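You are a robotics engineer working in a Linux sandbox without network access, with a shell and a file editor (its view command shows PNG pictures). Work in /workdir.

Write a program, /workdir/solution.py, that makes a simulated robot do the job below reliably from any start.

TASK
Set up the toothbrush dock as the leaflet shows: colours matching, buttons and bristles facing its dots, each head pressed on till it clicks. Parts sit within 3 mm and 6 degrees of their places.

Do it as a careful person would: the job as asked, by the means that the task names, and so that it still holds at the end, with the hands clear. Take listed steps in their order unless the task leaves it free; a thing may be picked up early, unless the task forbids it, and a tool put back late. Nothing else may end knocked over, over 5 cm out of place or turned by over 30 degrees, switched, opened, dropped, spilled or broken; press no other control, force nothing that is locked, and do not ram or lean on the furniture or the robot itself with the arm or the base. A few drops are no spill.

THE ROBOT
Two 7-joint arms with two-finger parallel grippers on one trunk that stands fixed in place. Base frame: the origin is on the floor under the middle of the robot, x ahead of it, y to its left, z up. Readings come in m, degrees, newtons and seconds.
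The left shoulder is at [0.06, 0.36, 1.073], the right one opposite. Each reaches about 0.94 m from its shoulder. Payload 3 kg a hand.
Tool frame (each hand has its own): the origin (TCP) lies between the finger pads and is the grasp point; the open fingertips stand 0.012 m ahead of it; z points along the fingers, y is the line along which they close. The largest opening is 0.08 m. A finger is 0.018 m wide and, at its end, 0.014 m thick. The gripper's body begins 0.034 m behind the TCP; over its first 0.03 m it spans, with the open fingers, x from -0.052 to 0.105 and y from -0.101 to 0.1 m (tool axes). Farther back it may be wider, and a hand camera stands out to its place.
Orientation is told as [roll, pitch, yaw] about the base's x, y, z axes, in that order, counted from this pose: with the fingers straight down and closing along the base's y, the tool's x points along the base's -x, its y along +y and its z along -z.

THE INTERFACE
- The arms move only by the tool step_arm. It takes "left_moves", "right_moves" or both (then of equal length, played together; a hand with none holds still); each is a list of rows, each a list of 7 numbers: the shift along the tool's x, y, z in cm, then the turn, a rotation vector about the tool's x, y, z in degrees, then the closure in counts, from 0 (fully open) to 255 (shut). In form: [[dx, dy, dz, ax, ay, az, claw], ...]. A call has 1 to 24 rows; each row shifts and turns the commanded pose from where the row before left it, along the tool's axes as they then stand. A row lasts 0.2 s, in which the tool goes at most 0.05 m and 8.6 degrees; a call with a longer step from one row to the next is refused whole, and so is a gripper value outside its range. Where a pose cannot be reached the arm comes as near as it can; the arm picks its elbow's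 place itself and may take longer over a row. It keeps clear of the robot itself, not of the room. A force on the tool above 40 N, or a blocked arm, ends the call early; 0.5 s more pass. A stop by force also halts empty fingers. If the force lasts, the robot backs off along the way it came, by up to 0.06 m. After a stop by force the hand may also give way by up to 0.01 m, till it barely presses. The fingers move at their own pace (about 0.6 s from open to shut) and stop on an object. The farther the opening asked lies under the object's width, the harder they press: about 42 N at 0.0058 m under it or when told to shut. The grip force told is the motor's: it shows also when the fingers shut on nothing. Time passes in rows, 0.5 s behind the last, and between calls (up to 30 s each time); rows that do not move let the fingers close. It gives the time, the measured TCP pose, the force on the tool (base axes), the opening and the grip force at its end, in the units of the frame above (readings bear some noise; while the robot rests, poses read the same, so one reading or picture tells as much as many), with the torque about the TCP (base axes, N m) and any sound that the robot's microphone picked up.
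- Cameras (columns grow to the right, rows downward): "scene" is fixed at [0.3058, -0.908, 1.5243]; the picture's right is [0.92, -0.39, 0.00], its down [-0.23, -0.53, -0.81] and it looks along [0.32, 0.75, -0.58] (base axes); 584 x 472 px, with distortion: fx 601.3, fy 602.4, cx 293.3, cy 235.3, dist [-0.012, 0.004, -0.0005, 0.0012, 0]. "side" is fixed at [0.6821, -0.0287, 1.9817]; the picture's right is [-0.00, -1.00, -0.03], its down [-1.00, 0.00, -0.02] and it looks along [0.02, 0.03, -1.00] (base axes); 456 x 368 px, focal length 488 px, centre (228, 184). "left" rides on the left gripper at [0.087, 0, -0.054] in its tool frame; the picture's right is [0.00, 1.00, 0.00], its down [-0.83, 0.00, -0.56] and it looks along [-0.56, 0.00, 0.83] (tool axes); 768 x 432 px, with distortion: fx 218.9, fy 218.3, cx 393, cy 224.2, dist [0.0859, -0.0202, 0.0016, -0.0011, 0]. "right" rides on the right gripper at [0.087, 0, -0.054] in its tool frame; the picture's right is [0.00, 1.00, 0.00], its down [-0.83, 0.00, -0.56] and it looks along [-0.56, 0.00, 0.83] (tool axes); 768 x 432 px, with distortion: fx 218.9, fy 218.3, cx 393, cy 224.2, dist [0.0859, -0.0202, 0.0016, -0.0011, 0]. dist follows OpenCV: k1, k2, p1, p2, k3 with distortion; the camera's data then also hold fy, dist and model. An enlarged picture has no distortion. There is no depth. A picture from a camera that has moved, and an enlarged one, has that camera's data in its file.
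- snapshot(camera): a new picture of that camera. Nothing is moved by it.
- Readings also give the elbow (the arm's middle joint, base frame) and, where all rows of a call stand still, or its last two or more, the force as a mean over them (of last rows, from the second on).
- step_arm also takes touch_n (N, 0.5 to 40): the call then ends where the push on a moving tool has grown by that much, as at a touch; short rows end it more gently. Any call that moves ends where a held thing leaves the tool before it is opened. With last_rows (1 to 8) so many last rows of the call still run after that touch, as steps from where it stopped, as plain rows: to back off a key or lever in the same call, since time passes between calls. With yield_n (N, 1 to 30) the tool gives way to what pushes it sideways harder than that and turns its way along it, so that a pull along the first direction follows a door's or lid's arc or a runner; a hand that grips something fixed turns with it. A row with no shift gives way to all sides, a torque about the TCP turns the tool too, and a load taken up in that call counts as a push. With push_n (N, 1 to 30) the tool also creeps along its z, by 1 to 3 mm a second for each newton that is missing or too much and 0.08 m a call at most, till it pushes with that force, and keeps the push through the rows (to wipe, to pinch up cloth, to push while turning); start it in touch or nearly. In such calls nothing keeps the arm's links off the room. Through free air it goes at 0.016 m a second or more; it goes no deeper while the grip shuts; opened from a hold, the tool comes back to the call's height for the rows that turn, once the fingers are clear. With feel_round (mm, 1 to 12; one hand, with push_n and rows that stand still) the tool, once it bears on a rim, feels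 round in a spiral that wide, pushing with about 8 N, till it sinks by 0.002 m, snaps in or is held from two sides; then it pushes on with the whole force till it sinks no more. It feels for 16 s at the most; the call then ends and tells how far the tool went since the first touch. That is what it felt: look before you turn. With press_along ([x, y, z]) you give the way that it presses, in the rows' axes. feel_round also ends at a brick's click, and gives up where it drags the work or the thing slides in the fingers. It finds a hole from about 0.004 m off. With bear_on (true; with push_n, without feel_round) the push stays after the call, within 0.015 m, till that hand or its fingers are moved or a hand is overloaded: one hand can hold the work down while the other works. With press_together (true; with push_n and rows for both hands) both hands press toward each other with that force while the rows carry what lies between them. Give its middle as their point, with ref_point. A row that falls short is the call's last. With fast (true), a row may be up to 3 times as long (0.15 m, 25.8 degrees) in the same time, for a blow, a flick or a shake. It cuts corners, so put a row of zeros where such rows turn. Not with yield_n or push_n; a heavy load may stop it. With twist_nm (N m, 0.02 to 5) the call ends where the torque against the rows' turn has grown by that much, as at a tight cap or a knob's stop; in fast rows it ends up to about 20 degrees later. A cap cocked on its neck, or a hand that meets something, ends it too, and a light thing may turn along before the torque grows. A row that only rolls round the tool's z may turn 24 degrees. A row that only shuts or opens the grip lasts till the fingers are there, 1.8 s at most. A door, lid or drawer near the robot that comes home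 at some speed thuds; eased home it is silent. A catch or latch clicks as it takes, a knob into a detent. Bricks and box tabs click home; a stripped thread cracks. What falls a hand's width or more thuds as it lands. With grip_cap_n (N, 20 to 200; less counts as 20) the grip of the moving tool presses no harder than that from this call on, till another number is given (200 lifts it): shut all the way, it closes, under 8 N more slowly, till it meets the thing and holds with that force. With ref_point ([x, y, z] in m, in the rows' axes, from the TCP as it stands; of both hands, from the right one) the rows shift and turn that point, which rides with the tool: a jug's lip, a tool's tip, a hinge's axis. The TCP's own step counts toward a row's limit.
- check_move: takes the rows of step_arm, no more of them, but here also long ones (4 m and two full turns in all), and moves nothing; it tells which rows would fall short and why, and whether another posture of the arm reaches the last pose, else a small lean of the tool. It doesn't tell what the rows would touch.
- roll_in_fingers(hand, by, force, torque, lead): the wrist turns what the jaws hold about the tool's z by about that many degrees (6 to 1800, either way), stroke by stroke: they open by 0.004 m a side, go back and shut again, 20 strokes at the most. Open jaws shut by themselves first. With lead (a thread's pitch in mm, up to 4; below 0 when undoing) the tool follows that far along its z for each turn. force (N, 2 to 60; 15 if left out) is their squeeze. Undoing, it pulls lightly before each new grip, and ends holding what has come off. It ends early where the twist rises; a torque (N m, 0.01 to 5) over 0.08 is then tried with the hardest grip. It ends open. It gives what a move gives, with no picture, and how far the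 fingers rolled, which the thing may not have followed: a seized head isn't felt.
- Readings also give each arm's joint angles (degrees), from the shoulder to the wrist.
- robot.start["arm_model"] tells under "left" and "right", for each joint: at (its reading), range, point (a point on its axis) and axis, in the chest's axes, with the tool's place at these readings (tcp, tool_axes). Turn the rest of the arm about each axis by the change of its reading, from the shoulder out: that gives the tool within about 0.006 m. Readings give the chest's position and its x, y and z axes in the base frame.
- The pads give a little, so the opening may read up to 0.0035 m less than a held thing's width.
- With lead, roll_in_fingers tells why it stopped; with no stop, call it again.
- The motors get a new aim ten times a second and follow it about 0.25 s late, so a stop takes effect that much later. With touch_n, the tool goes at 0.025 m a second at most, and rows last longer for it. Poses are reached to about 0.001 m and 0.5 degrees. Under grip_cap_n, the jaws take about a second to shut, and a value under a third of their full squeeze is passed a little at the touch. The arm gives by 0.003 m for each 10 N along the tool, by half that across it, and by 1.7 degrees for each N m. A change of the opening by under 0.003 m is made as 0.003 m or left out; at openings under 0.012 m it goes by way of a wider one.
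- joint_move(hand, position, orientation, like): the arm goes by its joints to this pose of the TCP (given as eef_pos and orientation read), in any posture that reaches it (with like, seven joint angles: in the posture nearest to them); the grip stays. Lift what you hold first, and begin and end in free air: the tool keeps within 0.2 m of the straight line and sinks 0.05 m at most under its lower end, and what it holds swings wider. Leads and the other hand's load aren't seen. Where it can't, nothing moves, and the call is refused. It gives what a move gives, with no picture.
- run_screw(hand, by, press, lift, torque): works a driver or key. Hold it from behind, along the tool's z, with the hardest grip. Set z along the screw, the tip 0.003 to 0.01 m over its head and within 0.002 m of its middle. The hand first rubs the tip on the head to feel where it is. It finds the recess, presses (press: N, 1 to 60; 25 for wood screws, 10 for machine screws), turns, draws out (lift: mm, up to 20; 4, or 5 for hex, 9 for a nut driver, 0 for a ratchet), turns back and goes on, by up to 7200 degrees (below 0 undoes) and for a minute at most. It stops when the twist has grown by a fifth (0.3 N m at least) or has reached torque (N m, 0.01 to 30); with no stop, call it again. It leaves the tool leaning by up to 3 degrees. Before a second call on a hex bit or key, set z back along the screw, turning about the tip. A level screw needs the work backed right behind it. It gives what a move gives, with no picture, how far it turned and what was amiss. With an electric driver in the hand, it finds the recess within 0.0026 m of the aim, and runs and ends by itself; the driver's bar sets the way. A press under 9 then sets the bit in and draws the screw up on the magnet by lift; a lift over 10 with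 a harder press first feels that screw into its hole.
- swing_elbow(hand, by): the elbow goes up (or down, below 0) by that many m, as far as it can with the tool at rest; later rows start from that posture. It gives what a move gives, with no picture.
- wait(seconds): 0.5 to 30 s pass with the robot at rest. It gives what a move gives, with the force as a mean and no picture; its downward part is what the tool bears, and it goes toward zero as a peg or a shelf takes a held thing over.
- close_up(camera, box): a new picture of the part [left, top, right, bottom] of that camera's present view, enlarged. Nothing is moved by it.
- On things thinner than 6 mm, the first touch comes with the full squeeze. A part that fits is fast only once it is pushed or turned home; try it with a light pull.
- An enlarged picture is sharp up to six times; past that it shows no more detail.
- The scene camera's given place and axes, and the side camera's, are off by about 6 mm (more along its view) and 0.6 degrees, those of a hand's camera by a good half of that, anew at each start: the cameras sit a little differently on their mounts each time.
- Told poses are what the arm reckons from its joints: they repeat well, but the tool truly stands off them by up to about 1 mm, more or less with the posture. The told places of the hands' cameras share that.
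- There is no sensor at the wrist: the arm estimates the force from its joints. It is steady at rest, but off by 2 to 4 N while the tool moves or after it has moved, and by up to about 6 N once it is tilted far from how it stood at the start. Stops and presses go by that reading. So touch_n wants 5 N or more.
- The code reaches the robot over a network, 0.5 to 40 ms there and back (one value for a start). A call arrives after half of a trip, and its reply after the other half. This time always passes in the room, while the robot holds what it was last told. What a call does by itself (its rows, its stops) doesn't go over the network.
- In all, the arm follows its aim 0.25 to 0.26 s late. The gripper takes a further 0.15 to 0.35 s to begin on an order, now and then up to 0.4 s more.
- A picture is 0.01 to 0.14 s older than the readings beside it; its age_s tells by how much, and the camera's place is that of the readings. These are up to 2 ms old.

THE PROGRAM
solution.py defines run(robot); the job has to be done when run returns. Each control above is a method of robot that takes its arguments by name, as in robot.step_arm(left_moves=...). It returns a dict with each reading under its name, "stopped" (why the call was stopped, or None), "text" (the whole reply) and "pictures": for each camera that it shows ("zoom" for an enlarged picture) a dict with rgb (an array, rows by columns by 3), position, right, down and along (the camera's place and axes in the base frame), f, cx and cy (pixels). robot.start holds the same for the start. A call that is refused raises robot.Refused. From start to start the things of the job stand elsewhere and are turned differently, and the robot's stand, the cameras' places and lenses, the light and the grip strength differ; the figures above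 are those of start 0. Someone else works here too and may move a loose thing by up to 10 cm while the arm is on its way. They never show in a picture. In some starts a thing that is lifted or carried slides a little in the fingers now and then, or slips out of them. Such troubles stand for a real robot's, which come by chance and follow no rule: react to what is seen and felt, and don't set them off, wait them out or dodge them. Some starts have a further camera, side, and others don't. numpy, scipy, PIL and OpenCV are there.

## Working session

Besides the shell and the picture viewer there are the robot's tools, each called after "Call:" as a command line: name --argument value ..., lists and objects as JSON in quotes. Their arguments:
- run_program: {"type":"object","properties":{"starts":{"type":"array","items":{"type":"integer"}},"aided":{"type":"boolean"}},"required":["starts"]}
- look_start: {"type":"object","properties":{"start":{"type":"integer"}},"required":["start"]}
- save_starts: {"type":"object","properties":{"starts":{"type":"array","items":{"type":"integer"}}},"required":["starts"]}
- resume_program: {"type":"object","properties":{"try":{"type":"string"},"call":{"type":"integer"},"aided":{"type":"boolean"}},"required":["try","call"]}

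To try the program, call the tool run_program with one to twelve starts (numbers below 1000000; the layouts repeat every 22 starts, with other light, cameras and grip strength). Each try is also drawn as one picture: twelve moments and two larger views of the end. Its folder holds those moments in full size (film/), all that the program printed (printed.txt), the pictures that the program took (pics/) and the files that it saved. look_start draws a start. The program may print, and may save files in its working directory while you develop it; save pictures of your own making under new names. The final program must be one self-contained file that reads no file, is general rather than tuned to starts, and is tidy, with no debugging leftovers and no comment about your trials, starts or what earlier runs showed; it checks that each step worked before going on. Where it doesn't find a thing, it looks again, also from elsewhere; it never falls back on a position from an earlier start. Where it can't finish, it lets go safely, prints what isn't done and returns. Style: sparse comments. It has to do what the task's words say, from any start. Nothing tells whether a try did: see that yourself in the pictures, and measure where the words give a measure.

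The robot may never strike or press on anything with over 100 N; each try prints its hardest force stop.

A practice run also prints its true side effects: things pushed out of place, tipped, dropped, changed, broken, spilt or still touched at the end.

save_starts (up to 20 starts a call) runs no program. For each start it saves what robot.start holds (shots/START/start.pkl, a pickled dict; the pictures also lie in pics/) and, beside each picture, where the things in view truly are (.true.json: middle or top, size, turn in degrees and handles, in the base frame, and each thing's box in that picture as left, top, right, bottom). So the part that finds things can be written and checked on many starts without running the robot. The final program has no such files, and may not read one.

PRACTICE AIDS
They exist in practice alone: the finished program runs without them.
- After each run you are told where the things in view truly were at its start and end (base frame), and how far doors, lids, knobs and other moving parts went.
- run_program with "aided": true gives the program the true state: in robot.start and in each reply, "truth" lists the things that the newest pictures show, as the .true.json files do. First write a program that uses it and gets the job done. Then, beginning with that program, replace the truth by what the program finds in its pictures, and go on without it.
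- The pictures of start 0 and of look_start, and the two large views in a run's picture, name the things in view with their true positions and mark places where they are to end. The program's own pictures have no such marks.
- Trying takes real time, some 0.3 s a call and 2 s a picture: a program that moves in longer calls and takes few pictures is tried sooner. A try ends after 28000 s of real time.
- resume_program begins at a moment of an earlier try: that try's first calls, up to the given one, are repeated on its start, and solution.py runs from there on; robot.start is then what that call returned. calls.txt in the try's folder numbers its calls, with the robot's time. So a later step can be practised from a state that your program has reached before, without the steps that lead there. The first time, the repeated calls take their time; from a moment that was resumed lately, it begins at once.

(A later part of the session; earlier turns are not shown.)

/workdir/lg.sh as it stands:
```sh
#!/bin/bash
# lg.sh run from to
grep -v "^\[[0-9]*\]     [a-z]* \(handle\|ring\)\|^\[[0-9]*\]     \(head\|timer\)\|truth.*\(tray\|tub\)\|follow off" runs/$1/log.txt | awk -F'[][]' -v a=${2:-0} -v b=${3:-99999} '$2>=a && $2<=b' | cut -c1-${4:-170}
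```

```bash
cd /workdir && cat src/d_scene.py src/b_shapes.py; cat dev.py
```

```text
Hue = collections.namedtuple("Hue", "middle width saturation")
HUES = {"blue": Hue(223, 19, 0.33), "pink": Hue(344, 19, 0.13),
        "green": Hue(108, 38, 0.18), "orange": Hue(20, 19, 0.36)}
OWN_HUES = {"head": Hue(198, 19, 0.35), "timer": Hue(45, 19, 0.25)}
BLOB_AREAS = {"handle": (500, 5000), "ring": (70, 700), "head": (15, 250), "timer": (250, 1200)}
STANDING = {"handle": (0.2, 0.01), "ring": (0.3, 0.01), "head": (0.6, 12), "timer": (0.2, 0.01)}
SEAT_HEIGHTS = {"ring": 118 * MM, "head": 126 * MM}
PERCHES = {"ring": (0, 8 * MM), "head": (0, 15 * MM)}


class Part:
    def __init__(self, kind, colour=None):
        self.kind, self.colour, self.shape = kind, colour, SHAPES[kind]
        self.hue = OWN_HUES.get(kind) or HUES.get(colour)
        self.pose = self.hole = None
        self.front_known = kind != "handle"
        self.not_at, self.failed_grasps = [], []

    def __str__(self):
        return f"{self.colour} {self.kind}" if self.colour else self.kind

    @property
    def points(self):
        return apply(self.pose, self.shape.cloud)

    @property
    def middle(self):
        return apply(self.pose, self.shape.middle)

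    @property
    def upright(self):
        return self.pose[2, 2] > 0.9

    def adopt(self, fit):
        stayed = self.pose is not None and near(self.pose, fit.pose, 0.005, 10)
        self.pose, self.front_known = fit.pose, fit.front_known or (stayed and self.front_known)


def face_button(part, T, views):
    """The pose spun so that x points at the button, or None if no view shows it."""
    spins = np.radians(np.arange(0, 360, 2))
    spots = np.array([(0, 0), (3, 0), (-3, 0), (0, 3), (0, -3), (0, 9), (0, -9), (8.5, 3), (-8.5, 3)])
    around = spins[:, None] + spots[:, 0] / 13
    points = apply(T, np.dstack([13 * np.cos(around), 13 * np.sin(around), 79.6 + spots[:, 1] + 0 * around]) * MM)
    outward = unit(points[:, 0] - apply(T, 79.6 * MM * Z))
    total, count = np.zeros(len(spins)), np.full(len(spins), 0.05)
    for view in views:
        eye = view.camera[:3, 3]
        toward = unit(eye - points[:, 0] - np.outer((eye - points[:, 0]) @ T[:3, 2], T[:3, 2]))
        weight = np.clip((toward * outward).sum(1) - 0.3, 0, 1) * view.shows(points[:, 0])
        tint = view.pick(view.tint(part.hue), view.project(points))
        total += weight * (np.sort(tint[:, 5:])[:, 1:].mean(1) - tint[:, :5].mean(1))
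        count += weight
    contrast = gaussian_filter1d(total / count, 3, mode="wrap")
    peaks = np.flatnonzero((contrast > 0.3) & (contrast == maximum_filter1d(contrast, 15, mode="wrap")))
    guesses = [T @ pose(axes=turn(Z, 2 * peak)) for peak in peaks]
    fits = [Fit(BUTTON, S, views, (0.01, 0.01, 1, 0.01, 0.01, 6), screens=[(BODY, S)]) for S in guesses]
    best = max(fits, key=lambda fit: fit.support, default=None)
    return best.start @ pose(axes=turn(Z, best.step[5])) if best and best.support > 0.62 else None


def face_bristles(part, T, views):
    """The pose spun to fit the ends of the tufts, or None if no view shows them."""
    fit = Fit(TUFTS, T, views, (0.01, 0.01, 0.5, 0.01, 0.01, 6), part.hue, screens=[(part.shape, T)])
    return T @ pose(axes=turn(Z, fit.step[5])) if fit.quality > 0.8 else None


def sand_on_top(T, views):
    bulbs = apply(T, np.array([box([0], [0], range(z - 4, z + 5, 2)) for z in (26, 64)]) * MM)
    across = [view for view in views if abs(unit(view.camera[:3, 3] - bulbs.mean((0, 1))) @ T[:3, 2]) < 0.6]
    rgb = np.ones((2, 3)) + sum(view.pick(view.rgb, view.project(bulbs)).mean(1) for view in across)
    lower, upper = rgb[:, 0] / rgb[:, 2]
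    return upper > 1.05 * lower


def with_front(part, fit):
    """Settles what the outline leaves open: a handle's or a head's front, and a lying timer's foot."""
    T, settled = fit.pose, None
    if fit.quality > 0.3 and part.kind == "handle":
        settled = face_button(part, T, fit.views)
    elif fit.quality > 0.3 and part.kind == "head":
        settled = face_bristles(part, T, fit.views)
    elif part.kind == "timer" and T[2, 2] < 0.3 and sand_on_top(T, fit.views):
        settled = T @ pose(90 * MM * Z, turn(X, 180))
    if settled is not None:
        fit.start = fit.start @ inverse(T) @ settled
    fit.front_known = part.kind != "handle" or settled is not None
    return fit


class Scene:
    """What is known of the table and of the things on it."""

    def __init__(self):
        self.table, self.front = 0.74, 0.0
        self.dock, self.colours = Part("dock"), []
        self.trays, self.fittings, self.fixtures = [], [], []
        self.parts = [Part(kind, colour) for kind in ("handle", "ring") for colour in HUES]
        self.parts += [Part("head") for _ in HUES] + [Part("timer")]

    def tray_at(self, place):
        within = [(np.abs(apply(inverse(T), place)[:2]) < TRAY_HALF).all() for T in self.trays]
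        return within.index(True) if any(within) else None

    def floor(self, place):
        return self.table + TRAY_FLOOR * (self.tray_at(place) is not None)

    def rest_height(self, place):
        on_dock = (np.abs(apply(inverse(self.dock.pose), place) - DOCK.middle) < DOCK.high - DOCK.middle)[:2].all()
        return self.dock.pose[2, 3] if on_dock else self.floor(place)

    def things(self, without=()):
        """Shapes and poses of all that may be in the way."""
        found = [(TRAY_WALLS, T) for T in self.trays] + self.fixtures
        found += [(shape, self.trays[i] @ local) for shape, i, local in self.fittings]
        return found + [(p.shape, p.pose) for p in [self.dock, *self.parts] if p.pose is not None and p not in without]

    def screens(self, part, T):
        return [(shape, S) for shape, S in self.things([part])
                if shape not in (TRAY_WALLS, STAND, PEG, LEAFLET) and gap(S, T)[0] < 0.3]

    def occupant(self, kind, hole):
        return next((p for p in self.parts if p.kind == kind and p.hole == hole), None)

    def hosts(self, T):
        """The handle, if any, on which a part with this pose sits."""
        return [p for p in self.parts if p.kind == "handle" and p.hole is not None
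                and np.linalg.norm(p.pose[:2, 3] - T[:2, 3]) < 0.012]

    def seat(self, kind, hole):
        T = self.dock.pose @ pose((0, (hole - 2) * HOLE_PITCH, -HOLE_DEPTH))
        if kind in SEAT_HEIGHTS:
            T[:3, 3] = apply(self.occupant("handle", hole).pose, SEAT_HEIGHTS[kind] * Z)
        return T

    def move_dock(self, T):
        for part in self.parts:
            if part.hole is not None:
                part.pose = T @ inverse(self.dock.pose) @ part.pose
        self.dock.pose = T

    def fit_dock(self, T, views, shift):
        screens = self.screens(self.dock, T) if self.dock.pose is not None and near(T, self.dock.pose, 0.01, 10) else ()
        return Fit(DOCK_FACE, T, views, (shift, shift, 0.01, 0.01, 0.01, shift / 2), screens=screens)

    def fit(self, part, T, views, shift=3.0, rise=1.0, lean=0.0):
        """Fits a part that rests about there."""
        if T[2, 2] > 0.9:
            above = T[2, 3] - self.rest_height(T[:3, 3])
            if not lean and -4 * MM < above < (1 if part.kind == "head" else 3) * MM:
                T, rise = raised(T, -above), rise if part.kind == "head" else 0.25
            tilt, spin = STANDING[part.kind]
            frame, spread = T, (shift, shift, rise, max(tilt, lean), max(tilt, lean), spin)
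        else:
            level = unit(np.cross(Z, T[:3, 2]))
            frame = pose(apply(T, part.shape.middle), np.c_[level, np.cross(T[:3, 2], level), T[:3, 2]])
            spread = (shift, max(rise, 2), 1.5 * shift, max(lean, 3), 1.5 * shift, 15 if part.kind == "head" else 0.01)
        return with_front(part, Fit(part.shape, T, views, spread, part.hue, frame, self.screens(part, T)))

    def guesses(self, part, view, lying):
        """Resting poses that would put the part's colour where the view has a blob of it."""
        shape, eye = part.shape, view.camera[:3, 3]
        mask = cv2.morphologyEx(np.uint8(view.tint(part.hue) > 0.5), cv2.MORPH_CLOSE, np.ones((3, 3)))
        _, _, stats, centres = cv2.connectedComponentsWithStats(mask)
        spins = range(0, 360, 30) if part.kind == "head" else [180]
        rests = [turn(Z, spin) for spin in spins]
        if lying:
            rests = [turn(Z, way) @ turn(Y, 90) @ turn(Z, spin) for way in range(0, 360, 15)
                     for spin in ((90, 180, 270) if part.kind == "head" else [0])]
        coloured = shape.tint[shape.tint[:, 2] > 0.07, :3] if part.kind == "timer" else shape.tint[:, :3]
        centre, (least, most) = coloured.mean(0), BLOB_AREAS[part.kind]
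        for area, pixel in zip(stats[1:, 4], centres[1:]):
            group = []
            for R in rests if area > 8 else ():
                above = R[2] @ centre - (shape.cloud @ R[2]).min()
                place = view.at_height(pixel, self.table + above)
                place = view.at_height(pixel, self.rest_height(place) + above)
                size = area * ((place - eye) @ view.camera[:3, 2] / view.focal / MM) ** 2
                if not (least < size < most and self.front < place[0] < 0.95 and abs(place[1]) < 0.75):
                    break
                group.append(pose(place - R @ centre, R))
            if group:
                yield group

    def promise(self, part, T, views):
        sightings = [Sighting(view, part.shape, T, T, ()) for view in views]
        return sum(s.scores(np.zeros((1, 6)), part.hue, 4 if s.scale > 2 else 2)[0] for s in sightings if s.count >= 12)

    def spot(self, part, views, lying):
        """Fits of the things like the part that the views show."""
        fits = []
        for view in views:
            for group in self.guesses(part, view, lying):
                middle = apply(group[0], part.shape.middle)
                if any(f.quality > 0.62 and np.linalg.norm(f.middle - middle) < 0.02 for f in fits):
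                    continue
                showing = best_views(views, middle) or [view]
                if len(group) > 1:
                    group = sorted(group, key=lambda T: -self.promise(part, T, showing))[:3]
                fits += [self.fit(part, T, showing, 2 + 40 * part.shape.size, 1.5) for T in group]
        return fits

    def find(self, wanted, views, least):
        """Gives each of these like parts its own place, or none."""
        part, others = wanted[0], [p for p in self.parts if p.kind == wanted[0].kind and p not in wanted]
        earlier, doubts = [p.pose for p in wanted], [place for p in wanted for place in p.not_at]
        expected = [(T, 0.03) for T in earlier if T is not None]
        expected += [(raised(self.seat(part.kind, hole), up), -0.15)
                     for hole, up in itertools.product(range(4), PERCHES.get(part.kind, ()))
                     if self.occupant("handle", hole) and not self.occupant(part.kind, hole)]
        for p in wanted:
            p.pose = None

        def worth(fit, bonus):
            misses = sum(np.linalg.norm(fit.middle - place) < 0.01 for place in doubts)
            return fit.quality + bonus + 0.04 * fit.front_known - 0.18 * min(misses, 2)

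        fits = [(self.fit(part, T, best_views(views, apply(T, part.shape.middle)), 2), bonus) for T, bonus in expected]
        for lying in (False, True):
            fits += [(fit, 0) for fit in self.spot(part, views, lying)]
            taken, chosen = [p.middle for p in others if p.pose is not None], []
            for fit, bonus in sorted(fits, key=lambda entry: -worth(*entry)):
                if len(chosen) < len(wanted) and worth(fit, bonus) > least and all(
                        np.linalg.norm(fit.middle - place) > 0.016 for place in taken):
                    taken.append(fit.middle)
                    chosen.append((fit, worth(fit, bonus)))
            if len(chosen) == len(wanted) and chosen[-1][1] > 0.65:
                break
        for p, T, (fit, _) in zip(wanted, earlier, chosen):
            p.pose = T
            p.adopt(fit)

    def read_parts(self, views, least, skip=()):
        loose = [p for p in self.parts if p.hole is None and p not in skip]
        for _, group in itertools.groupby(loose, str):
            self.find(list(group), views, least)
        if not self.fittings:
            self.note_fittings()

    def note_fittings(self):
        """The trays have a cup or a stand under each upright part, and pegs in front of the heads."""
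        standing = [(p, self.tray_at(p.middle)) for p in self.parts
                    if p.pose is not None and p.kind != "ring" and p.upright]
        standing = [(p, i) for p, i in standing if i is not None]
        for p, i in standing:
            foot = pose([*p.pose[:2, 3], self.table + TRAY_FLOOR])
            self.fittings.append((STAND if p.kind == "head" else CUP, i, inverse(self.trays[i]) @ foot))
        for i in {i for p, i in standing if p.kind == "head"}:
            self.fittings += [(PEG, i, pose((-0.06, y, TRAY_FLOOR))) for y in (-0.072, -0.024, 0.024, 0.072)]

    def read_dock(self, views):
        places = Plan(views, self.table + DOCK_HEIGHT).search(DOCK, 0, range(0, 360, 3))
        guesses = [T for _, T in itertools.islice(places, 4)] + ([] if self.dock.pose is None else [self.dock.pose])
        fits = [self.fit_dock(T, best_views(views, T[:3, 3]), 3) for T in guesses]
        dots = [self.read_dots(fit.pose, views) for fit in fits]
        best = int(np.argmax([fit.support + sureness for fit, (sureness, _) in zip(fits, dots)]))
        if dots[best][0] < 0.4:
            raise Trouble("the dock is not in sight")
        self.move_dock(fits[best].pose)
        self.colours = self.colours or dots[best][1]

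    def read_dots(self, T, views):
        """How clearly the four dots show on a dock with this pose, and their colours."""
        seen = np.zeros((4, len(HUES)))
        for hole, view in itertools.product(range(4), views):
            points = apply(T, np.array(turned((0, 2.5), sides=8)) * MM + (DOT_AHEAD, (hole - 2) * HOLE_PITCH, 0))
            if view.shows(points).all():
                tints = [view.pick(view.tint(hue), view.project(points)).mean() for hue in HUES.values()]
                seen[hole] = np.maximum(seen[hole], tints)
        order = max(itertools.permutations(range(4)), key=lambda order: seen[range(4), order].sum())
        return seen[range(4), order].mean(), [list(HUES)[i] for i in order]

    def read_table(self, views):
        trays, rims = [], Plan(views, self.table + 0.016).search(TRAY_RIM, 0.016, np.arange(-45, 45, 1.5))
        for score, T in itertools.islice(rims, 60):
            if len(trays) < 2 and score > 0.45 and all(gap(T, other)[0] > 0.2 for other in trays):
                trays.append(Fit(TRAY_RIM, T, views, (2, 2, 0.1, 0.01, 0.01, 1)).pose)
        if len(trays) < 2:
            raise Trouble("the trays are not in sight")
        self.trays = sorted(trays, key=lambda T: T[1, 3])
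        if self.fixtures:
            return
        depths = np.concatenate([apply(T, TRAY_RIM.cloud)[:, 0] for T in trays] + [self.dock.points[:, 0]])
< truncated lines 286-310 >
....share, self.planes, lines, skin = share, [], [], []
        chance = np.random.default_rng(0)
        for index, corners in enumerate([*plain, *tinted]):
            hull = ConvexHull(np.asarray(corners, float) * MM)
            self.planes.append(np.unique(hull.equations.round(7), axis=0))
            for face, (triangle, neighbours) in enumerate(zip(hull.points[hull.simplices], hull.neighbors)):
                normal = hull.equations[face, :3]
                for k, other in enumerate(neighbours):
                    a, b, beyond = triangle[k - 1], triangle[k - 2], hull.equations[other, :3]
                    n = int(np.linalg.norm(b - a) / (spacing * MM) + chance.random())
                    if other > face and normal @ beyond < 0.99999:
                        lines += [np.r_[a + (b - a) * (i + 0.5) / n, unit(b - a), normal, beyond] for i in range(n)]
                area = np.linalg.norm(np.cross(triangle[1] - triangle[0], triangle[2] - triangle[0])) / 2
                n = int(area / (1.5 * spacing * MM) ** 2 + chance.random())
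                skin += [np.r_[w @ triangle, normal, index >= len(plain)] for w in chance.dirichlet([1, 1, 1], n)]
        self.lines, self.skin = np.array(lines), np.array(skin)
        self.tint = self.skin[self.skin[:, 6] > 0, :6]
        points = np.vstack([self.lines[:, :3], self.skin[:, :3]])
        self.cloud = points[np.unique(np.round(points / (1.2 * spacing * MM)), axis=0, return_index=True)[1]]
        self.low, self.high = points.min(0), points.max(0)
        self.middle, self.size = (self.low + self.high) / 2, np.linalg.norm(self.high - self.low)
        if edges_within:
            low, high = np.array(edges_within).T * MM
            self.lines = self.lines[((self.lines[:, :3] > low) & (self.lines[:, :3] < high)).all(1)]

    def hides(self, points, eye):
        hidden = np.zeros(len(points), bool)
        for planes in self.planes:
            start = points @ planes[:, :3].T + planes[:, 3] + 0.03 * MM
            slope = (eye - points) @ planes[:, :3].T
            crossing = -start / np.where(np.abs(slope) < 1e-12, 1e-12, slope)
            enters = np.where(slope < 0, crossing, 0).max(1).clip(0)
            hidden |= enters < np.where(slope >= 0, crossing, 1).min(1)
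        return hidden

    def outline(self, eye):
        """Points and directions of the contours and creases that show from the eye."""
        ray = eye - self.lines[:, :3]
        a, b = self.lines[:, 6:9], self.lines[:, 9:]
        front_a, front_b = (ray * a).sum(1) > 0, (ray * b).sum(1) > 0
        lines = self.lines[(front_a != front_b) | (front_a & ((a * b).sum(1) < 0.5))]
        return lines[~self.hides(lines[:, :3], eye), :6]

    def patches(self, eye):
        facing = self.tint[(unit(eye - self.tint[:, :3]) * self.tint[:, 3:]).sum(1) > 0.3, :3]
        return facing[~self.hides(facing, eye)]


def turned(*profile, at=(0, 0), sides=32):
    spokes = np.arange(sides) * 2 * np.pi / sides
    return [(at[0] + r * np.cos(a), at[1] + r * np.sin(a), z) for z, r in profile for a in spokes]


def box(xs, ys, zs):
    return list(itertools.product(xs, ys, zs))


def slab(half_x, half_y, radius, zs):
    return [p for x, y, _ in box((radius - half_x, half_x - radius), (radius - half_y, half_y - radius), (0,))
            for p in turned((zs[0], radius), (zs[1], radius), at=(x, y), sides=16)]


def plate(xs, *half_outline):
    return [(x, side * y, z) for x in xs for side in (1, -1) for y, z in half_outline]


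HOLE_PITCH, HOLE_DEPTH, DOCK_HEIGHT, DOT_AHEAD = 48 * MM, 22 * MM, 30 * MM, 31 * MM
TRAY_FLOOR, TRAY_HALF = 6 * MM, np.array([135, 115]) * MM

DOCK_MARKS = ([turned((-1, 13.55), (0.05, 13.55), at=(0, 48 * k)) for k in range(-2, 3)]
              + [turned((-1, 7.25), (0.05, 7.25), at=(31, 48 * k)) for k in range(-2, 2)])
DOCK = Shape(4, [[(x + 6, y, z) for x, y, z in slab(42, 125, 16, (-30, 0))], *DOCK_MARKS])
DOCK_FACE = Shape(3, [slab(60, 140, 5, (-2, 0)), *DOCK_MARKS], edges_within=[(-50, 50), (-120, 120), (-1, 1)])
TRAY_RIM = Shape(4, [slab(135, 115, 12, (14, 16))])
TRAY_WALLS = Shape(3, [box((-130, 130), (y - 2, y + 2), (0, 18)) for y in (-113, 113)]
                   + [box((x - 2, x + 2), (-110, 110), (0, 18)) for x in (-133, 133)])
TUB = Shape(6, [slab(150, 94, 20, (0, 90))], edges_within=[(-160, -80), (-100, 100), (80, 100)])
LEAFLET = Shape(12, [[(x + 0.45 * z, y, z) for x, y, z in box((0, 3), (-300, 300), (0, 290))]])
CUP = Shape(4, [turned((0, 17.5), (20, 17.5), sides=16)])
STAND = Shape(3, [turned((0, 9), (3, 9), (20, 2), sides=8)])
PEG = Shape(3, [turned((0, 5.5), (7, 5.5), sides=8)])

HANDLE_BODY = turned((0, 11.8), (1.5, 13), (74, 13), (100, 12), (118, 10.6))
BODY = Shape(6, [HANDLE_BODY])
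BUTTON = Shape(0.6, [[(x, y, 79.6 + z) for y, z, _ in turned((0, 5.05), sides=24)
                      for x in (13.25 - 0.06 * z, np.sqrt((13.2 - z / 26) ** 2 - y * y))]])
TUFT_ENDS = [[(x, y, z) for y, z, x in turned((11.28, 1.4), (11.3, 1.4), at=(across, 66.75 + 3 * row), sides=12)]
             for row in (0, 1, 5, 2, 3, 4) for across in (-3.1, 0, 3.1)]
TUFTS = Shape(0.6, TUFT_ENDS[:9], TUFT_ENDS[9:])
SHAPES = {
    "dock": DOCK,
    "handle": Shape(2, [turned((117, 6), (126, 6)), turned((125, 2), (146, 2), (147, 1.4), sides=16),
                        turned((28.9, 13.1), (30.1, 13.1))], [HANDLE_BODY]),
    "ring": Shape(0.8, [turned((-0.05, 7.25), (8.1, 7.25)), turned((0, 9.9), (8, 9.9))],
                  [turned((0, 9.9), (0.6, 10.5), (7.4, 10.5), (8, 9.9))]),
    "head": Shape(1.2, [turned((0, 7.9), (13.6, 7.7), (46, 3.2)), turned((38, 4.25), (63, 3.05)),
                        plate((-2.2, 2), (2, 60.1), (5.7, 66), (5.7, 80.9), (2.8, 85.5)),
                        plate((1, 11.2), (3.2, 65.4), (4.5, 66.7), (4.5, 81.5), (3.2, 82.8))],
                  [plate((1, 11.25), (4.55, 71.3), (4.55, 80.2))], 0.4),
    "timer": Shape(2, [turned((11, 12.5), (79, 12.5))],
                   [turned((0, 11.5), (1.5, 13), (12, 13)), turned((78, 13), (88.5, 13), (90, 11.5))], 0.4),
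}
FINGER = np.array([[(-9, 9), (0, 14), (-7.5, 12)], [(-10, 10), (0, 20), (-20, -7.5)], [(-11, 11), (0, 26), (-34, -20)]])
PALM = np.array([[(-21, 21), (-103, 103), (-60, -34)], [(-25, 25), (-103, 103), (-114, -60)],
                 [(-56, -21), (-17, 17), (-84, -46)], [(76, 113), (-13, 13), (-85, -51)],
                 [(21, 85), (-13, 13), (-100, -74)], [(-45, 45), (-45, 95), (-260, -114)]])


def hand_boxes(opening):
    """Boxes as (box, axis, low or high) in the tool's frame; the six finger boxes come first."""
    finger = FINGER * MM + np.array([0, opening / 2, 0])[:, None]
    other = finger.copy()
    other[:, 1] = -finger[:, 1, ::-1]
    return np.concatenate([finger, other, PALM * MM])


HAND = Shape(5, [box(*sides / MM) for sides in hand_boxes(0.038)])


# ---- dev harness
import time, pickle, traceback, json
LOG = open("log.txt", "w", buffering=1)
STATE = dict(n=0, job=None, truth={}, calls=0, pics=0, views=[])
def log(*a): print(f"[{STATE['calls']}]", *a, file=LOG)
def fm(T): return f"{np.round(T[:3,3]*1000,1).tolist()} h{bearing(T[:3,0]):.1f} t{angle(T[:3,2],Z):.1f}"
class Spy:
    def __init__(s, r): s.r = r; s.start = r.start; s.Refused = r.Refused
    def __getattr__(s, k):
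        def f(**kw):
            rep = getattr(s.r, k)(**kw); STATE['calls'] += 1
            if k in ('close_up', 'snapshot'): STATE['pics'] += 1
            if rep.get('stopped') or 'heard' in rep['text'] or 'short' in rep['text']:
                log('   REPLY', k, {a: b for a, b in kw.items() if 'moves' not in a}, (rep.get('stopped') or '').replace('the force on the tool changed by as much as was asked', 'TOUCH').split('; the commanded')[0], '|', ' '.join(l for l in rep['text'].splitlines() if 'heard' in l or 'short' in l)[:200])
            STATE['last'] = rep
            for l in rep['text'].splitlines():
                if 'leant' in l or 'thud' in l: log('   NOTE', l); print('NOTE', STATE['calls'], l)
            if 'left_elbow' in rep and rep['left_elbow'][0] > 0.12:
                STATE['el'] = max(STATE.get('el', (0,)), (round(rep['left_elbow'][1], 3), STATE['calls'])); STATE['er'] = min(STATE.get('er', (0,)), (round(rep['right_elbow'][1], 3), STATE['calls']))
            if k == 'close_up':
                for t in [t for t in rep.get('truth') or [] if 'yaw' in t]:
                    key = (t['name'], *t['centre'], t['yaw'], t['tilt'])
                    if key not in STATE['truth']:
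                        STATE['truth'][key] = 1
                        if STATE['pics'] > 16: log('      truth', t['name'], t['centre'], 'h', wrap(t['yaw'] - 90), 'tilt', t['tilt'], 'foot', t['foot_top_z'][0])
            return rep
        return f
def wrapm(cls, name, before=None, after=None):
    o = getattr(cls, name)
    def f(self, *a, **k):
        if before: before(self, *a, **k)
        r = o(self, *a, **k)
        if after: after(self, r, *a, **k)
        return r
    setattr(cls, name, f)
FITS = []
def _fit(self, r, *a, **k): FITS.append(self)
wrapm(Fit, '__init__', after=_fit)
def _look(self, v, *a, **k):
    v.n = STATE['calls']; STATE['view'] = v; FITS.clear()
    STATE['views'].append(dict(n=v.n, arm=self.name, png=cv2.imencode('.jpg', np.uint8(v.rgb)[:, :, ::-1], [1, 96])[1], f=v.focal, c=v.centre, told=v.told, hand=v.hand, opening=v.opening, mount=self.mount.copy(), gains=self.gains.copy(), truth=STATE['last'].get('truth'),
        held=None if self.load is None else (str(self.load), self.held.copy()), things=[(str(p), p.pose.copy(), p.hole) for p in [STATE['job'].scene.dock, *STATE['job'].scene.parts] if p.pose is not None]))
wrapm(Arm, 'look', after=_look)
def snap(tag, items):
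    v = STATE['view']; im = np.uint8(v.rgb[:, :, ::-1]).copy()
    for sh, T in items:
        s = Sighting(v, sh, T, T, ())
        for p in s.pixels[:s.count:2]: cv2.circle(im, (int(p[0] * 16), int(p[1] * 16)), 14, (0, 0, 255), -1, cv2.LINE_AA, 4)
    cv2.imwrite(f"v{v.n:04d}_{tag}.jpg", im)
def qs(n=99): return ' '.join(f"{f.support:.2f}/{f.colour:.2f}" for f in (FITS if len(FITS) <= n else [FITS[0], max(FITS, key=lambda f: f.quality)]))
def _survey(self, r):
    sc = self.scene; log('SURVEY table', round(sc.table, 4), 'front', round(sc.front, 3), 'dock', fm(sc.dock.pose), 'fixtures', len(sc.fixtures), [np.round(a.mount * [1e3, 1e3, 1e3, 1, 1, 1], 2).tolist() for a in self.arms])
    for p in sc.parts: log('   ', p, p.hole, None if p.pose is None else fm(p.pose), p.front_known)
wrapm(Job, 'survey', after=_survey)
wrapm(Job, 'calibrate', after=lambda s, r, a: log('calib', a.name, round(a.table, 4), qs()))
_ch = choose
def choose(scene, arms, part, goals, without=()):
    t = time.time(); c = _ch(scene, arms, part, goals, without)
    log('  choose', part, None if c is None else f"{c.arm.name} cost {c.cost:.1f} open {c.grasp.opening*1000:.0f} tilt {angle(c.grasp.hand[:3,2],-Z):.0f} in-part {bearing(-c.grasp.hand[:3,0]):.0f} take h{bearing(-(c.start@c.grasp.hand)[:3,0]):.0f} put h{bearing(-(c.goal@c.grasp.hand)[:3,0]):.0f}", [str(w) for w in without] or '', f"{time.time()-t:.1f}s")
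    return c
def _wrap_try(cls, name, fin):
    o = getattr(cls, name)
    def f(self, *a, **k):
        try: return o(self, *a, **k)
        finally: fin(self, *a, **k)
    setattr(cls, name, f)
def _b(self, arm, part): STATE['was'] = part.pose.copy()
wrapm(Job, 'locate', before=_b)
def _loc(self, arm, part):
    log('  locate', part, qs(), fm(part.pose), 'moved', np.round((part.pose - STATE['was'])[:3, 3] * 1000, 1), round(gap(part.pose, STATE['was'])[1], 1), part.front_known); snap('locate', [(part.shape, part.pose)])
_wrap_try(Job, 'locate', _loc)
def _b2(self, arm, view): STATE['held'] = arm.held.copy()
wrapm(Job, 'fit_load', before=_b2)
def _fl(self, arm, view):
    D = arm.held @ inverse(STATE['held'])
    log('  in hand', arm.load, qs(2), 'w', round(arm.width * 1000, 1), 'change', np.round(D[:3, 3] * 1000, 1), np.round(Rotation.from_matrix(D[:3, :3]).as_rotvec(degrees=True), 1)); FITS.clear(); snap('held', [(arm.load.shape, arm.load.pose)])
_wrap_try(Job, 'fit_load', _fl)
def _b3(self, kind, hole, views): STATE['seat'] = self.scene.seat(kind, hole)
wrapm(Job, 'fit_seat', before=_b3)
def _fs(self, kind, hole, views):
    S = self.scene.seat(kind, hole); a = self.holder
    log('  seat', qs(), 'moved', np.round((S - STATE['seat'])[:3, 3] * 1000, 1), 'foot off', np.round((a.load.pose - S)[:3, 3] * 1000, 1) if a else '', f"{angle(a.load.pose[:3,2],Z):.1f}" if a else ''); FITS.clear()
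    h = self.scene.occupant('handle', hole)
    if a: snap('held', [(a.load.shape, a.load.pose), (h.shape, h.pose) if kind in SEAT_HEIGHTS else (DOCK_FACE, self.scene.dock.pose)])
_wrap_try(Job, 'fit_seat', _fs)
def _b4(self, arm, part, hole): STATE['hole'] = hole
wrapm(Job, 'verify', before=_b4)
def _v(self, arm, part, hole):
    S = self.scene.seat(part.kind, STATE['hole']); log('  VERIFY', part, qs(), np.round((part.pose - S)[:3, 3] * 1000, 1), f"yaw {wrap(bearing(part.pose[:3,0]) - bearing(S[:3,0])):.1f} tilt {angle(part.pose[:3,2],Z):.1f}", part.hole); snap('verify', [(part.shape, part.pose)])
_wrap_try(Job, 'verify', _v)
wrapm(Arm, 'lower', after=lambda s, r, T, touch=7: log('  lower', np.round((s.pose - T)[:3, 3] * 1000, 1), f"{gap(s.pose,T)[1]:.1f}", 'F', s.force))
wrapm(Arm, 'grip', after=lambda s, r, o: log('  grip', round(o * 1000), '->', round(s.width * 1000, 1)))
wrapm(Job, 'install', before=lambda s, k, h: log('INSTALL', k, h, 'clock', STATE['last'].get('time') or STATE['last'].get('clock')))
wrapm(Job, 'follow', after=lambda s, r, a, g: (gap(a.pose, g)[0] > .002 or gap(a.pose, g)[1] > .8) and log('  follow off', a.name, np.round((a.pose - g)[:3, 3] * 1000, 1), round(gap(a.pose, g)[1], 1)))
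_re = Arm.raise_elbow
def raise_elbow(self):
    j, T = list(self.joints), self.pose; _re(self)
    if j != list(self.joints): log('  elbow', self.name, j[:3], '->', self.joints[:3], STATE['last'][self.name + '_elbow'], np.round((self.pose - T)[:3, 3] * 1000, 1), round(gap(self.pose, T)[1], 1))
Arm.raise_elbow = raise_elbow
def _p(self, r, arm): log('  press', r, 'F', arm.force, 'foot', np.round((arm.load.pose - STATE['seat'])[:3, 3] * 1000, 1), 'w', round(arm.width * 1000, 1))
wrapm(Job, 'press', after=_p)
wrapm(Job, '__init__', after=lambda s, r, robot: STATE.update(job=s))
_ti = Trouble.__init__
def _tr(self, *a): _ti(self, *a); log('TROUBLE', *a)
Trouble.__init__ = _tr
_work = Job.work
def work(self):
    try: _work(self)
    except Trouble: raise
    except Exception: log(traceback.format_exc()); raise
Job.work = work
_run = run
def run(robot):
    t = time.time()
    try: _run(Spy(robot))
    except Exception:
        log(traceback.format_exc()); print(traceback.format_exc()[-300:])
    pickle.dump(STATE['views'], open('views.pkl', 'wb'))
    print('calls', STATE['calls'], 'pics', STATE['pics'], 'real', round(time.time() - t), 'cpu', round(time.process_time()), 'elbows', STATE['el'], STATE['er'])
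```

```bash
cd /workdir && ./lg.sh 027_start58 190 360 200; grep SURVEY runs/027_start58/log.txt | cut -c1-200
```

```text
[190]       truth green marker ring [0.694, -0.05, 0.87] h 153.0 tilt 0 foot 0.866
[190]   seat 0.95/0.81 moved [-0.3  0.3  0. ] foot off  
[190]   VERIFY green ring 0.91/0.99 0.31/0.57 [0.4 0.1 0. ] yaw 0.0 tilt 0.0 2
[190] INSTALL ring 1 clock None
[190]   choose pink ring right cost 1.5 open 31 tilt 0 in-part 180 take h70 put h110  0.2s
[194]   grip 31 -> 30.7
[195]       truth pink marker ring [0.77, -0.583, 0.744] h -14.0 tilt 0 foot 0.74
[195] TROUBLE the pink ring is not where it was
[195]   locate pink ring 0.00/0.00 0.01/0.00 [754.1, -529.3, 740.4] h180.0 t0.0 moved [0. 0. 0.] 0.0 True
[200]   grip 80 -> 80.0
[209]   grip 80 -> 80.0
[215] SURVEY table 0.7404 front 0.564 dock [694.2, -49.4, 770.4] h-30.5 t0.0 fixtures 1 [[-2.23, -4.62, 12.65, -0.03, 0.17, 0.21], [-1.17, -1.92, 2.67, -0.39, -0.05, 0.24]]
[215] INSTALL ring 1 clock None
[215]   choose pink ring right cost 1.3 open 31 tilt 0 in-part 180 take h0 put h40  0.2s
[217]   grip 31 -> 31.0
[218]   locate pink ring 0.88/1.00 [769.3, -582.0, 740.4] h180.0 t0.1 moved [-0.3  1.2 -0. ] 0.1 True
[218]   choose pink ring right cost 1.0 open 31 tilt 0 in-part 180 take h-0 put h40  0.2s
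[220]    REPLY step_arm {'touch_n': 7} stopped in row 3 (right hand): TOUCH | 
[221]    REPLY step_arm {'touch_n': 7} stopped in row 3 (right hand): TOUCH | 
[221]   lower [-0.  -0.5 18. ] 0.6 F [-1.5  0.1  1.3]
[222]    REPLY step_arm {'touch_n': 7} stopped in row 3 (right hand): TOUCH | 
[223]    REPLY step_arm {'touch_n': 7} stopped in row 2 (right hand): TOUCH | 
[223]   lower [ 0.3 -0.3 30.5] 0.1 F [-2.6  0.   2.2]
[223] TROUBLE the pink ring was not gripped
[236]   grip 80 -> 80.0
[243] SURVEY table 0.7404 front 0.564 dock [694.1, -49.4, 770.4] h-30.5 t0.0 fixtures 1 [[-2.23, -4.62, 12.65, -0.03, 0.17, 0.21], [-1.17, -1.92, 2.67, -0.39, -0.05, 0.24]]
[243] INSTALL ring 1 clock None
[243]   choose pink ring right cost 1.4 open 31 tilt 0 in-part 180 take h30 put h70  0.2s
[246]   grip 31 -> 30.7
[247]   locate pink ring 0.99/1.00 [769.0, -582.5, 740.3] h180.0 t0.2 moved [-0.9  0.7 -0.1] 0.1 True
[247]   choose pink ring right cost 1.0 open 31 tilt 0 in-part 180 take h30 put h70  0.1s
[249]    REPLY step_arm {'touch_n': 7} stopped in row 2 (right hand): TOUCH | 
[250]    REPLY step_arm {'touch_n': 7} stopped in row 2 (right hand): TOUCH | 
[250]   lower [ 2.4 -1.1 28.5] 0.6 F [-1.1  1.   3.2]
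[251]    REPLY step_arm {'touch_n': 7} stopped in row 2 (right hand): TOUCH | 
[252]    REPLY step_arm {'touch_n': 7} stopped in row 2 (right hand): TOUCH | 
[252]   lower [ 2.  -1.1 40.5] 0.5 F [-2.1  0.5  2.1]
[252] TROUBLE the pink ring was not gripped
[263]   grip 80 -> 80.0
[265]   elbow right [-2.1, 29.4, 38.3] -> [5.1, 27.1, 28.5] [0.2641, -0.302, 1.3211] [0.1 0.1 0.2] 0.1
[271] SURVEY table 0.7404 front 0.564 dock [694.5, -49.5, 770.4] h-30.4 t0.0 fixtures 1 [[-2.23, -4.62, 12.65, -0.03, 0.17, 0.21], [-1.17, -1.92, 2.67, -0.39, -0.05, 0.24]]
[271] INSTALL ring 1 clock None
[271]   choose pink ring right cost 1.4 open 31 tilt 0 in-part -180 take h-30 put h10  0.2s
[273]   grip 31 -> 30.7
[274]   locate pink ring 0.95/1.00 [769.5, -581.7, 740.4] h-150.0 t0.2 moved [-0.2  1.2 -0.1] 0.1 True
[274]   choose pink ring right cost 1.0 open 31 tilt 0 in-part -180 take h-30 put h10  0.2s
[276]    REPLY step_arm {'touch_n': 7} stopped in row 3 (right hand): TOUCH | 
[277]    REPLY step_arm {'touch_n': 7} stopped in row 3 (right hand): TOUCH | 
[277]   lower [ 0.7  0.2 18.4] 0.3 F [-1.2 -0.1  0.4]
[278]    REPLY step_arm {'touch_n': 7} stopped in row 3 (right hand): TOUCH | 
[279]    REPLY step_arm {'touch_n': 7} stopped in row 3 (right hand): TOUCH | 
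[279]   lower [ 0.7  0.1 30.3] 0.3 F [-0.5  1.5  3.6]
[279] TROUBLE the pink ring was not gripped
[290]   grip 80 -> 80.0
[292]   elbow right [1.8, 29.1, 32.6] -> [14.4, 26.4, 15.8] [0.2599, -0.286, 1.321] [-0.1  0.3  0.2] 0.0
[297] SURVEY table 0.7404 front 0.564 dock [694.3, -49.6, 770.4] h-30.4 t0.0 fixtures 1 [[-2.23, -4.62, 12.65, -0.03, 0.17, 0.21], [-1.17, -1.92, 2.67, -0.39, -0.05, 0.24]]
[297] INSTALL ring 1 clock None
[297]   choose pink ring right cost 1.5 open 31 tilt 0 in-part 180 take h60 put h100  0.2s
[298]    REPLY step_arm {} stopped in row 22 (right hand): the force on the tool passed its limit at 50 N (the readings are from after the stop) | 
[298] TROUBLE the right hand was stopped on its way
[308]   elbow left [20.3, -30.3, -21.8] -> [7.8, -28.5, -10.5] [-0.0171, 0.386, 1.389] [0.9 0.3 0.1] 0.0
[310]   elbow right [3.8, 29.3, 30.2] -> [17.6, 26.8, 11.8] [0.2591, -0.2791, 1.3189] [0.1 0.1 0.5] 0.0
[315] SURVEY table 0.7404 front 0.564 dock [694.4, -49.6, 770.4] h-30.5 t0.0 fixtures 1 [[-2.23, -4.62, 12.65, -0.03, 0.17, 0.21], [-1.17, -1.92, 2.67, -0.39, -0.05, 0.24]]
[315] INSTALL ring 1 clock None
[315]   choose pink ring right cost 1.5 open 31 tilt 0 in-part 180 take h60 put h100  0.1s
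[318]   grip 31 -> 30.7
[319]   locate pink ring 0.98/1.00 [769.2, -582.6, 740.4] h150.0 t0.3 moved [-0.5  0.6 -0.1] 0.1 True
[319]   choose pink ring right cost 1.0 open 31 tilt 0 in-part 180 take h60 put h100  0.1s
[321]    REPLY step_arm {'touch_n': 7} stopped in row 2 (right hand): TOUCH | 
[322]    REPLY step_arm {'touch_n': 7} stopped in row 2 (right hand): TOUCH | 
[322]   lower [ 2.2 -1.1 28.1] 1.3 F [-1.2  0.5  1.6]
[323]    REPLY step_arm {'touch_n': 7} stopped in row 2 (right hand): TOUCH | 
[324]    REPLY step_arm {'touch_n': 7} stopped in row 2 (right hand): TOUCH | 
[324]   lower [ 2.1 -1.2 40.6] 0.9 F [-0.4  0.7  2.1]
[324] TROUBLE the pink ring was not gripped
[336]   grip 80 -> 79.7
[338]   elbow right [6.9, 27.1, 25.8] -> [6.9, 27.1, 25.8] [0.264, -0.2989, 1.3201] [ 0.  -0.1  0. ] 0.0
[344] SURVEY table 0.7404 front 0.564 dock [694.3, -49.5, 770.4] h-30.5 t0.0 fixtures 1 [[-2.23, -4.62, 12.65, -0.03, 0.17, 0.21], [-1.17, -1.92, 2.67, -0.39, -0.05, 0.24]]
[344] INSTALL ring 1 clock None
[344]   choose pink ring right cost 1.6 open 31 tilt 0 in-part -180 take h-60 put h10  0.4s
[347]   grip 31 -> 30.7
[348]   locate pink ring 0.92/1.00 [769.9, -582.0, 740.5] h-120.0 t0.3 moved [0.  0.9 0. ] 0.1 True
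[348]   choose pink ring right cost 1.0 open 31 tilt 0 in-part -180 take h-60 put h10  0.2s
[350]    REPLY step_arm {'touch_n': 7} stopped in row 2 (right hand): TOUCH | 
[351]    REPLY step_arm {'touch_n': 7} stopped in row 2 (right hand): TOUCH | 
[351]   lower [ 2.6 -0.4 27.9] 1.4 F [-0.2  0.1  2.9]
[352]    REPLY step_arm {'touch_n': 7} stopped in row 2 (right hand): TOUCH | 
[353]    REPLY step_arm {'touch_n': 7} stopped in row 2 (right hand): TOUCH | 
[353]   lower [ 2.7 -0.1 40.7] 0.8 F [-0.7  0.9  1.4]
[353] TROUBLE the pink ring was not gripped
[353] TROUBLE giving up
[41] SURVEY table 0.7404 front 0.564 dock [726.4, -93.7, 770.4] h-135.9 t0.0 fixtures 1 [[-2.23, -4.62, 12.65, -0.03, 0.17, 0.21], [-1.17, -1.92, 2.67, -0.39, -0.05, 0.24]]
[215] SURVEY table 0.7404 front 0.564 dock [694.2, -49.4, 770.4] h-30.5 t0.0 fixtures 1 [[-2.23, -4.62, 12.65, -0.03, 0.17, 0.21], [-1.17, -1.92, 2.67, -0.39, -0.05, 0.24]]
[243] SURVEY table 0.7404 front 0.564 dock [694.1, -49.4, 770.4] h-30.5 t0.0 fixtures 1 [[-2.23, -4.62, 12.65, -0.03, 0.17, 0.21], [-1.17, -1.92, 2.67, -0.39, -0.05, 0.24]]
[271] SURVEY table 0.7404 front 0.564 dock [694.5, -49.5, 770.4] h-30.4 t0.0 fixtures 1 [[-2.23, -4.62, 12.65, -0.03, 0.17, 0.21], [-1.17, -1.92, 2.67, -0.39, -0.05, 0.24]]
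[297] SURVEY table 0.7404 front 0.564 dock [694.3, -49.6, 770.4] h-30.4 t0.0 fixtures 1 [[-2.23, -4.62, 12.65, -0.03, 0.17, 0.21], [-1.17, -1.92, 2.67, -0.39, -0.05, 0.24]]
[315] SURVEY table 0.7404 front 0.564 dock [694.4, -49.6, 770.4] h-30.5 t0.0 fixtures 1 [[-2.23, -4.62, 12.65, -0.03, 0.17, 0.21], [-1.17, -1.92, 2.67, -0.39, -0.05, 0.24]]
[344] SURVEY table 0.7404 front 0.564 dock [694.3, -49.5, 770.4] h-30.5 t0.0 fixtures 1 [[-2.23, -4.62, 12.65, -0.03, 0.17, 0.21], [-1.17, -1.92, 2.67, -0.39, -0.05, 0.24]]
```

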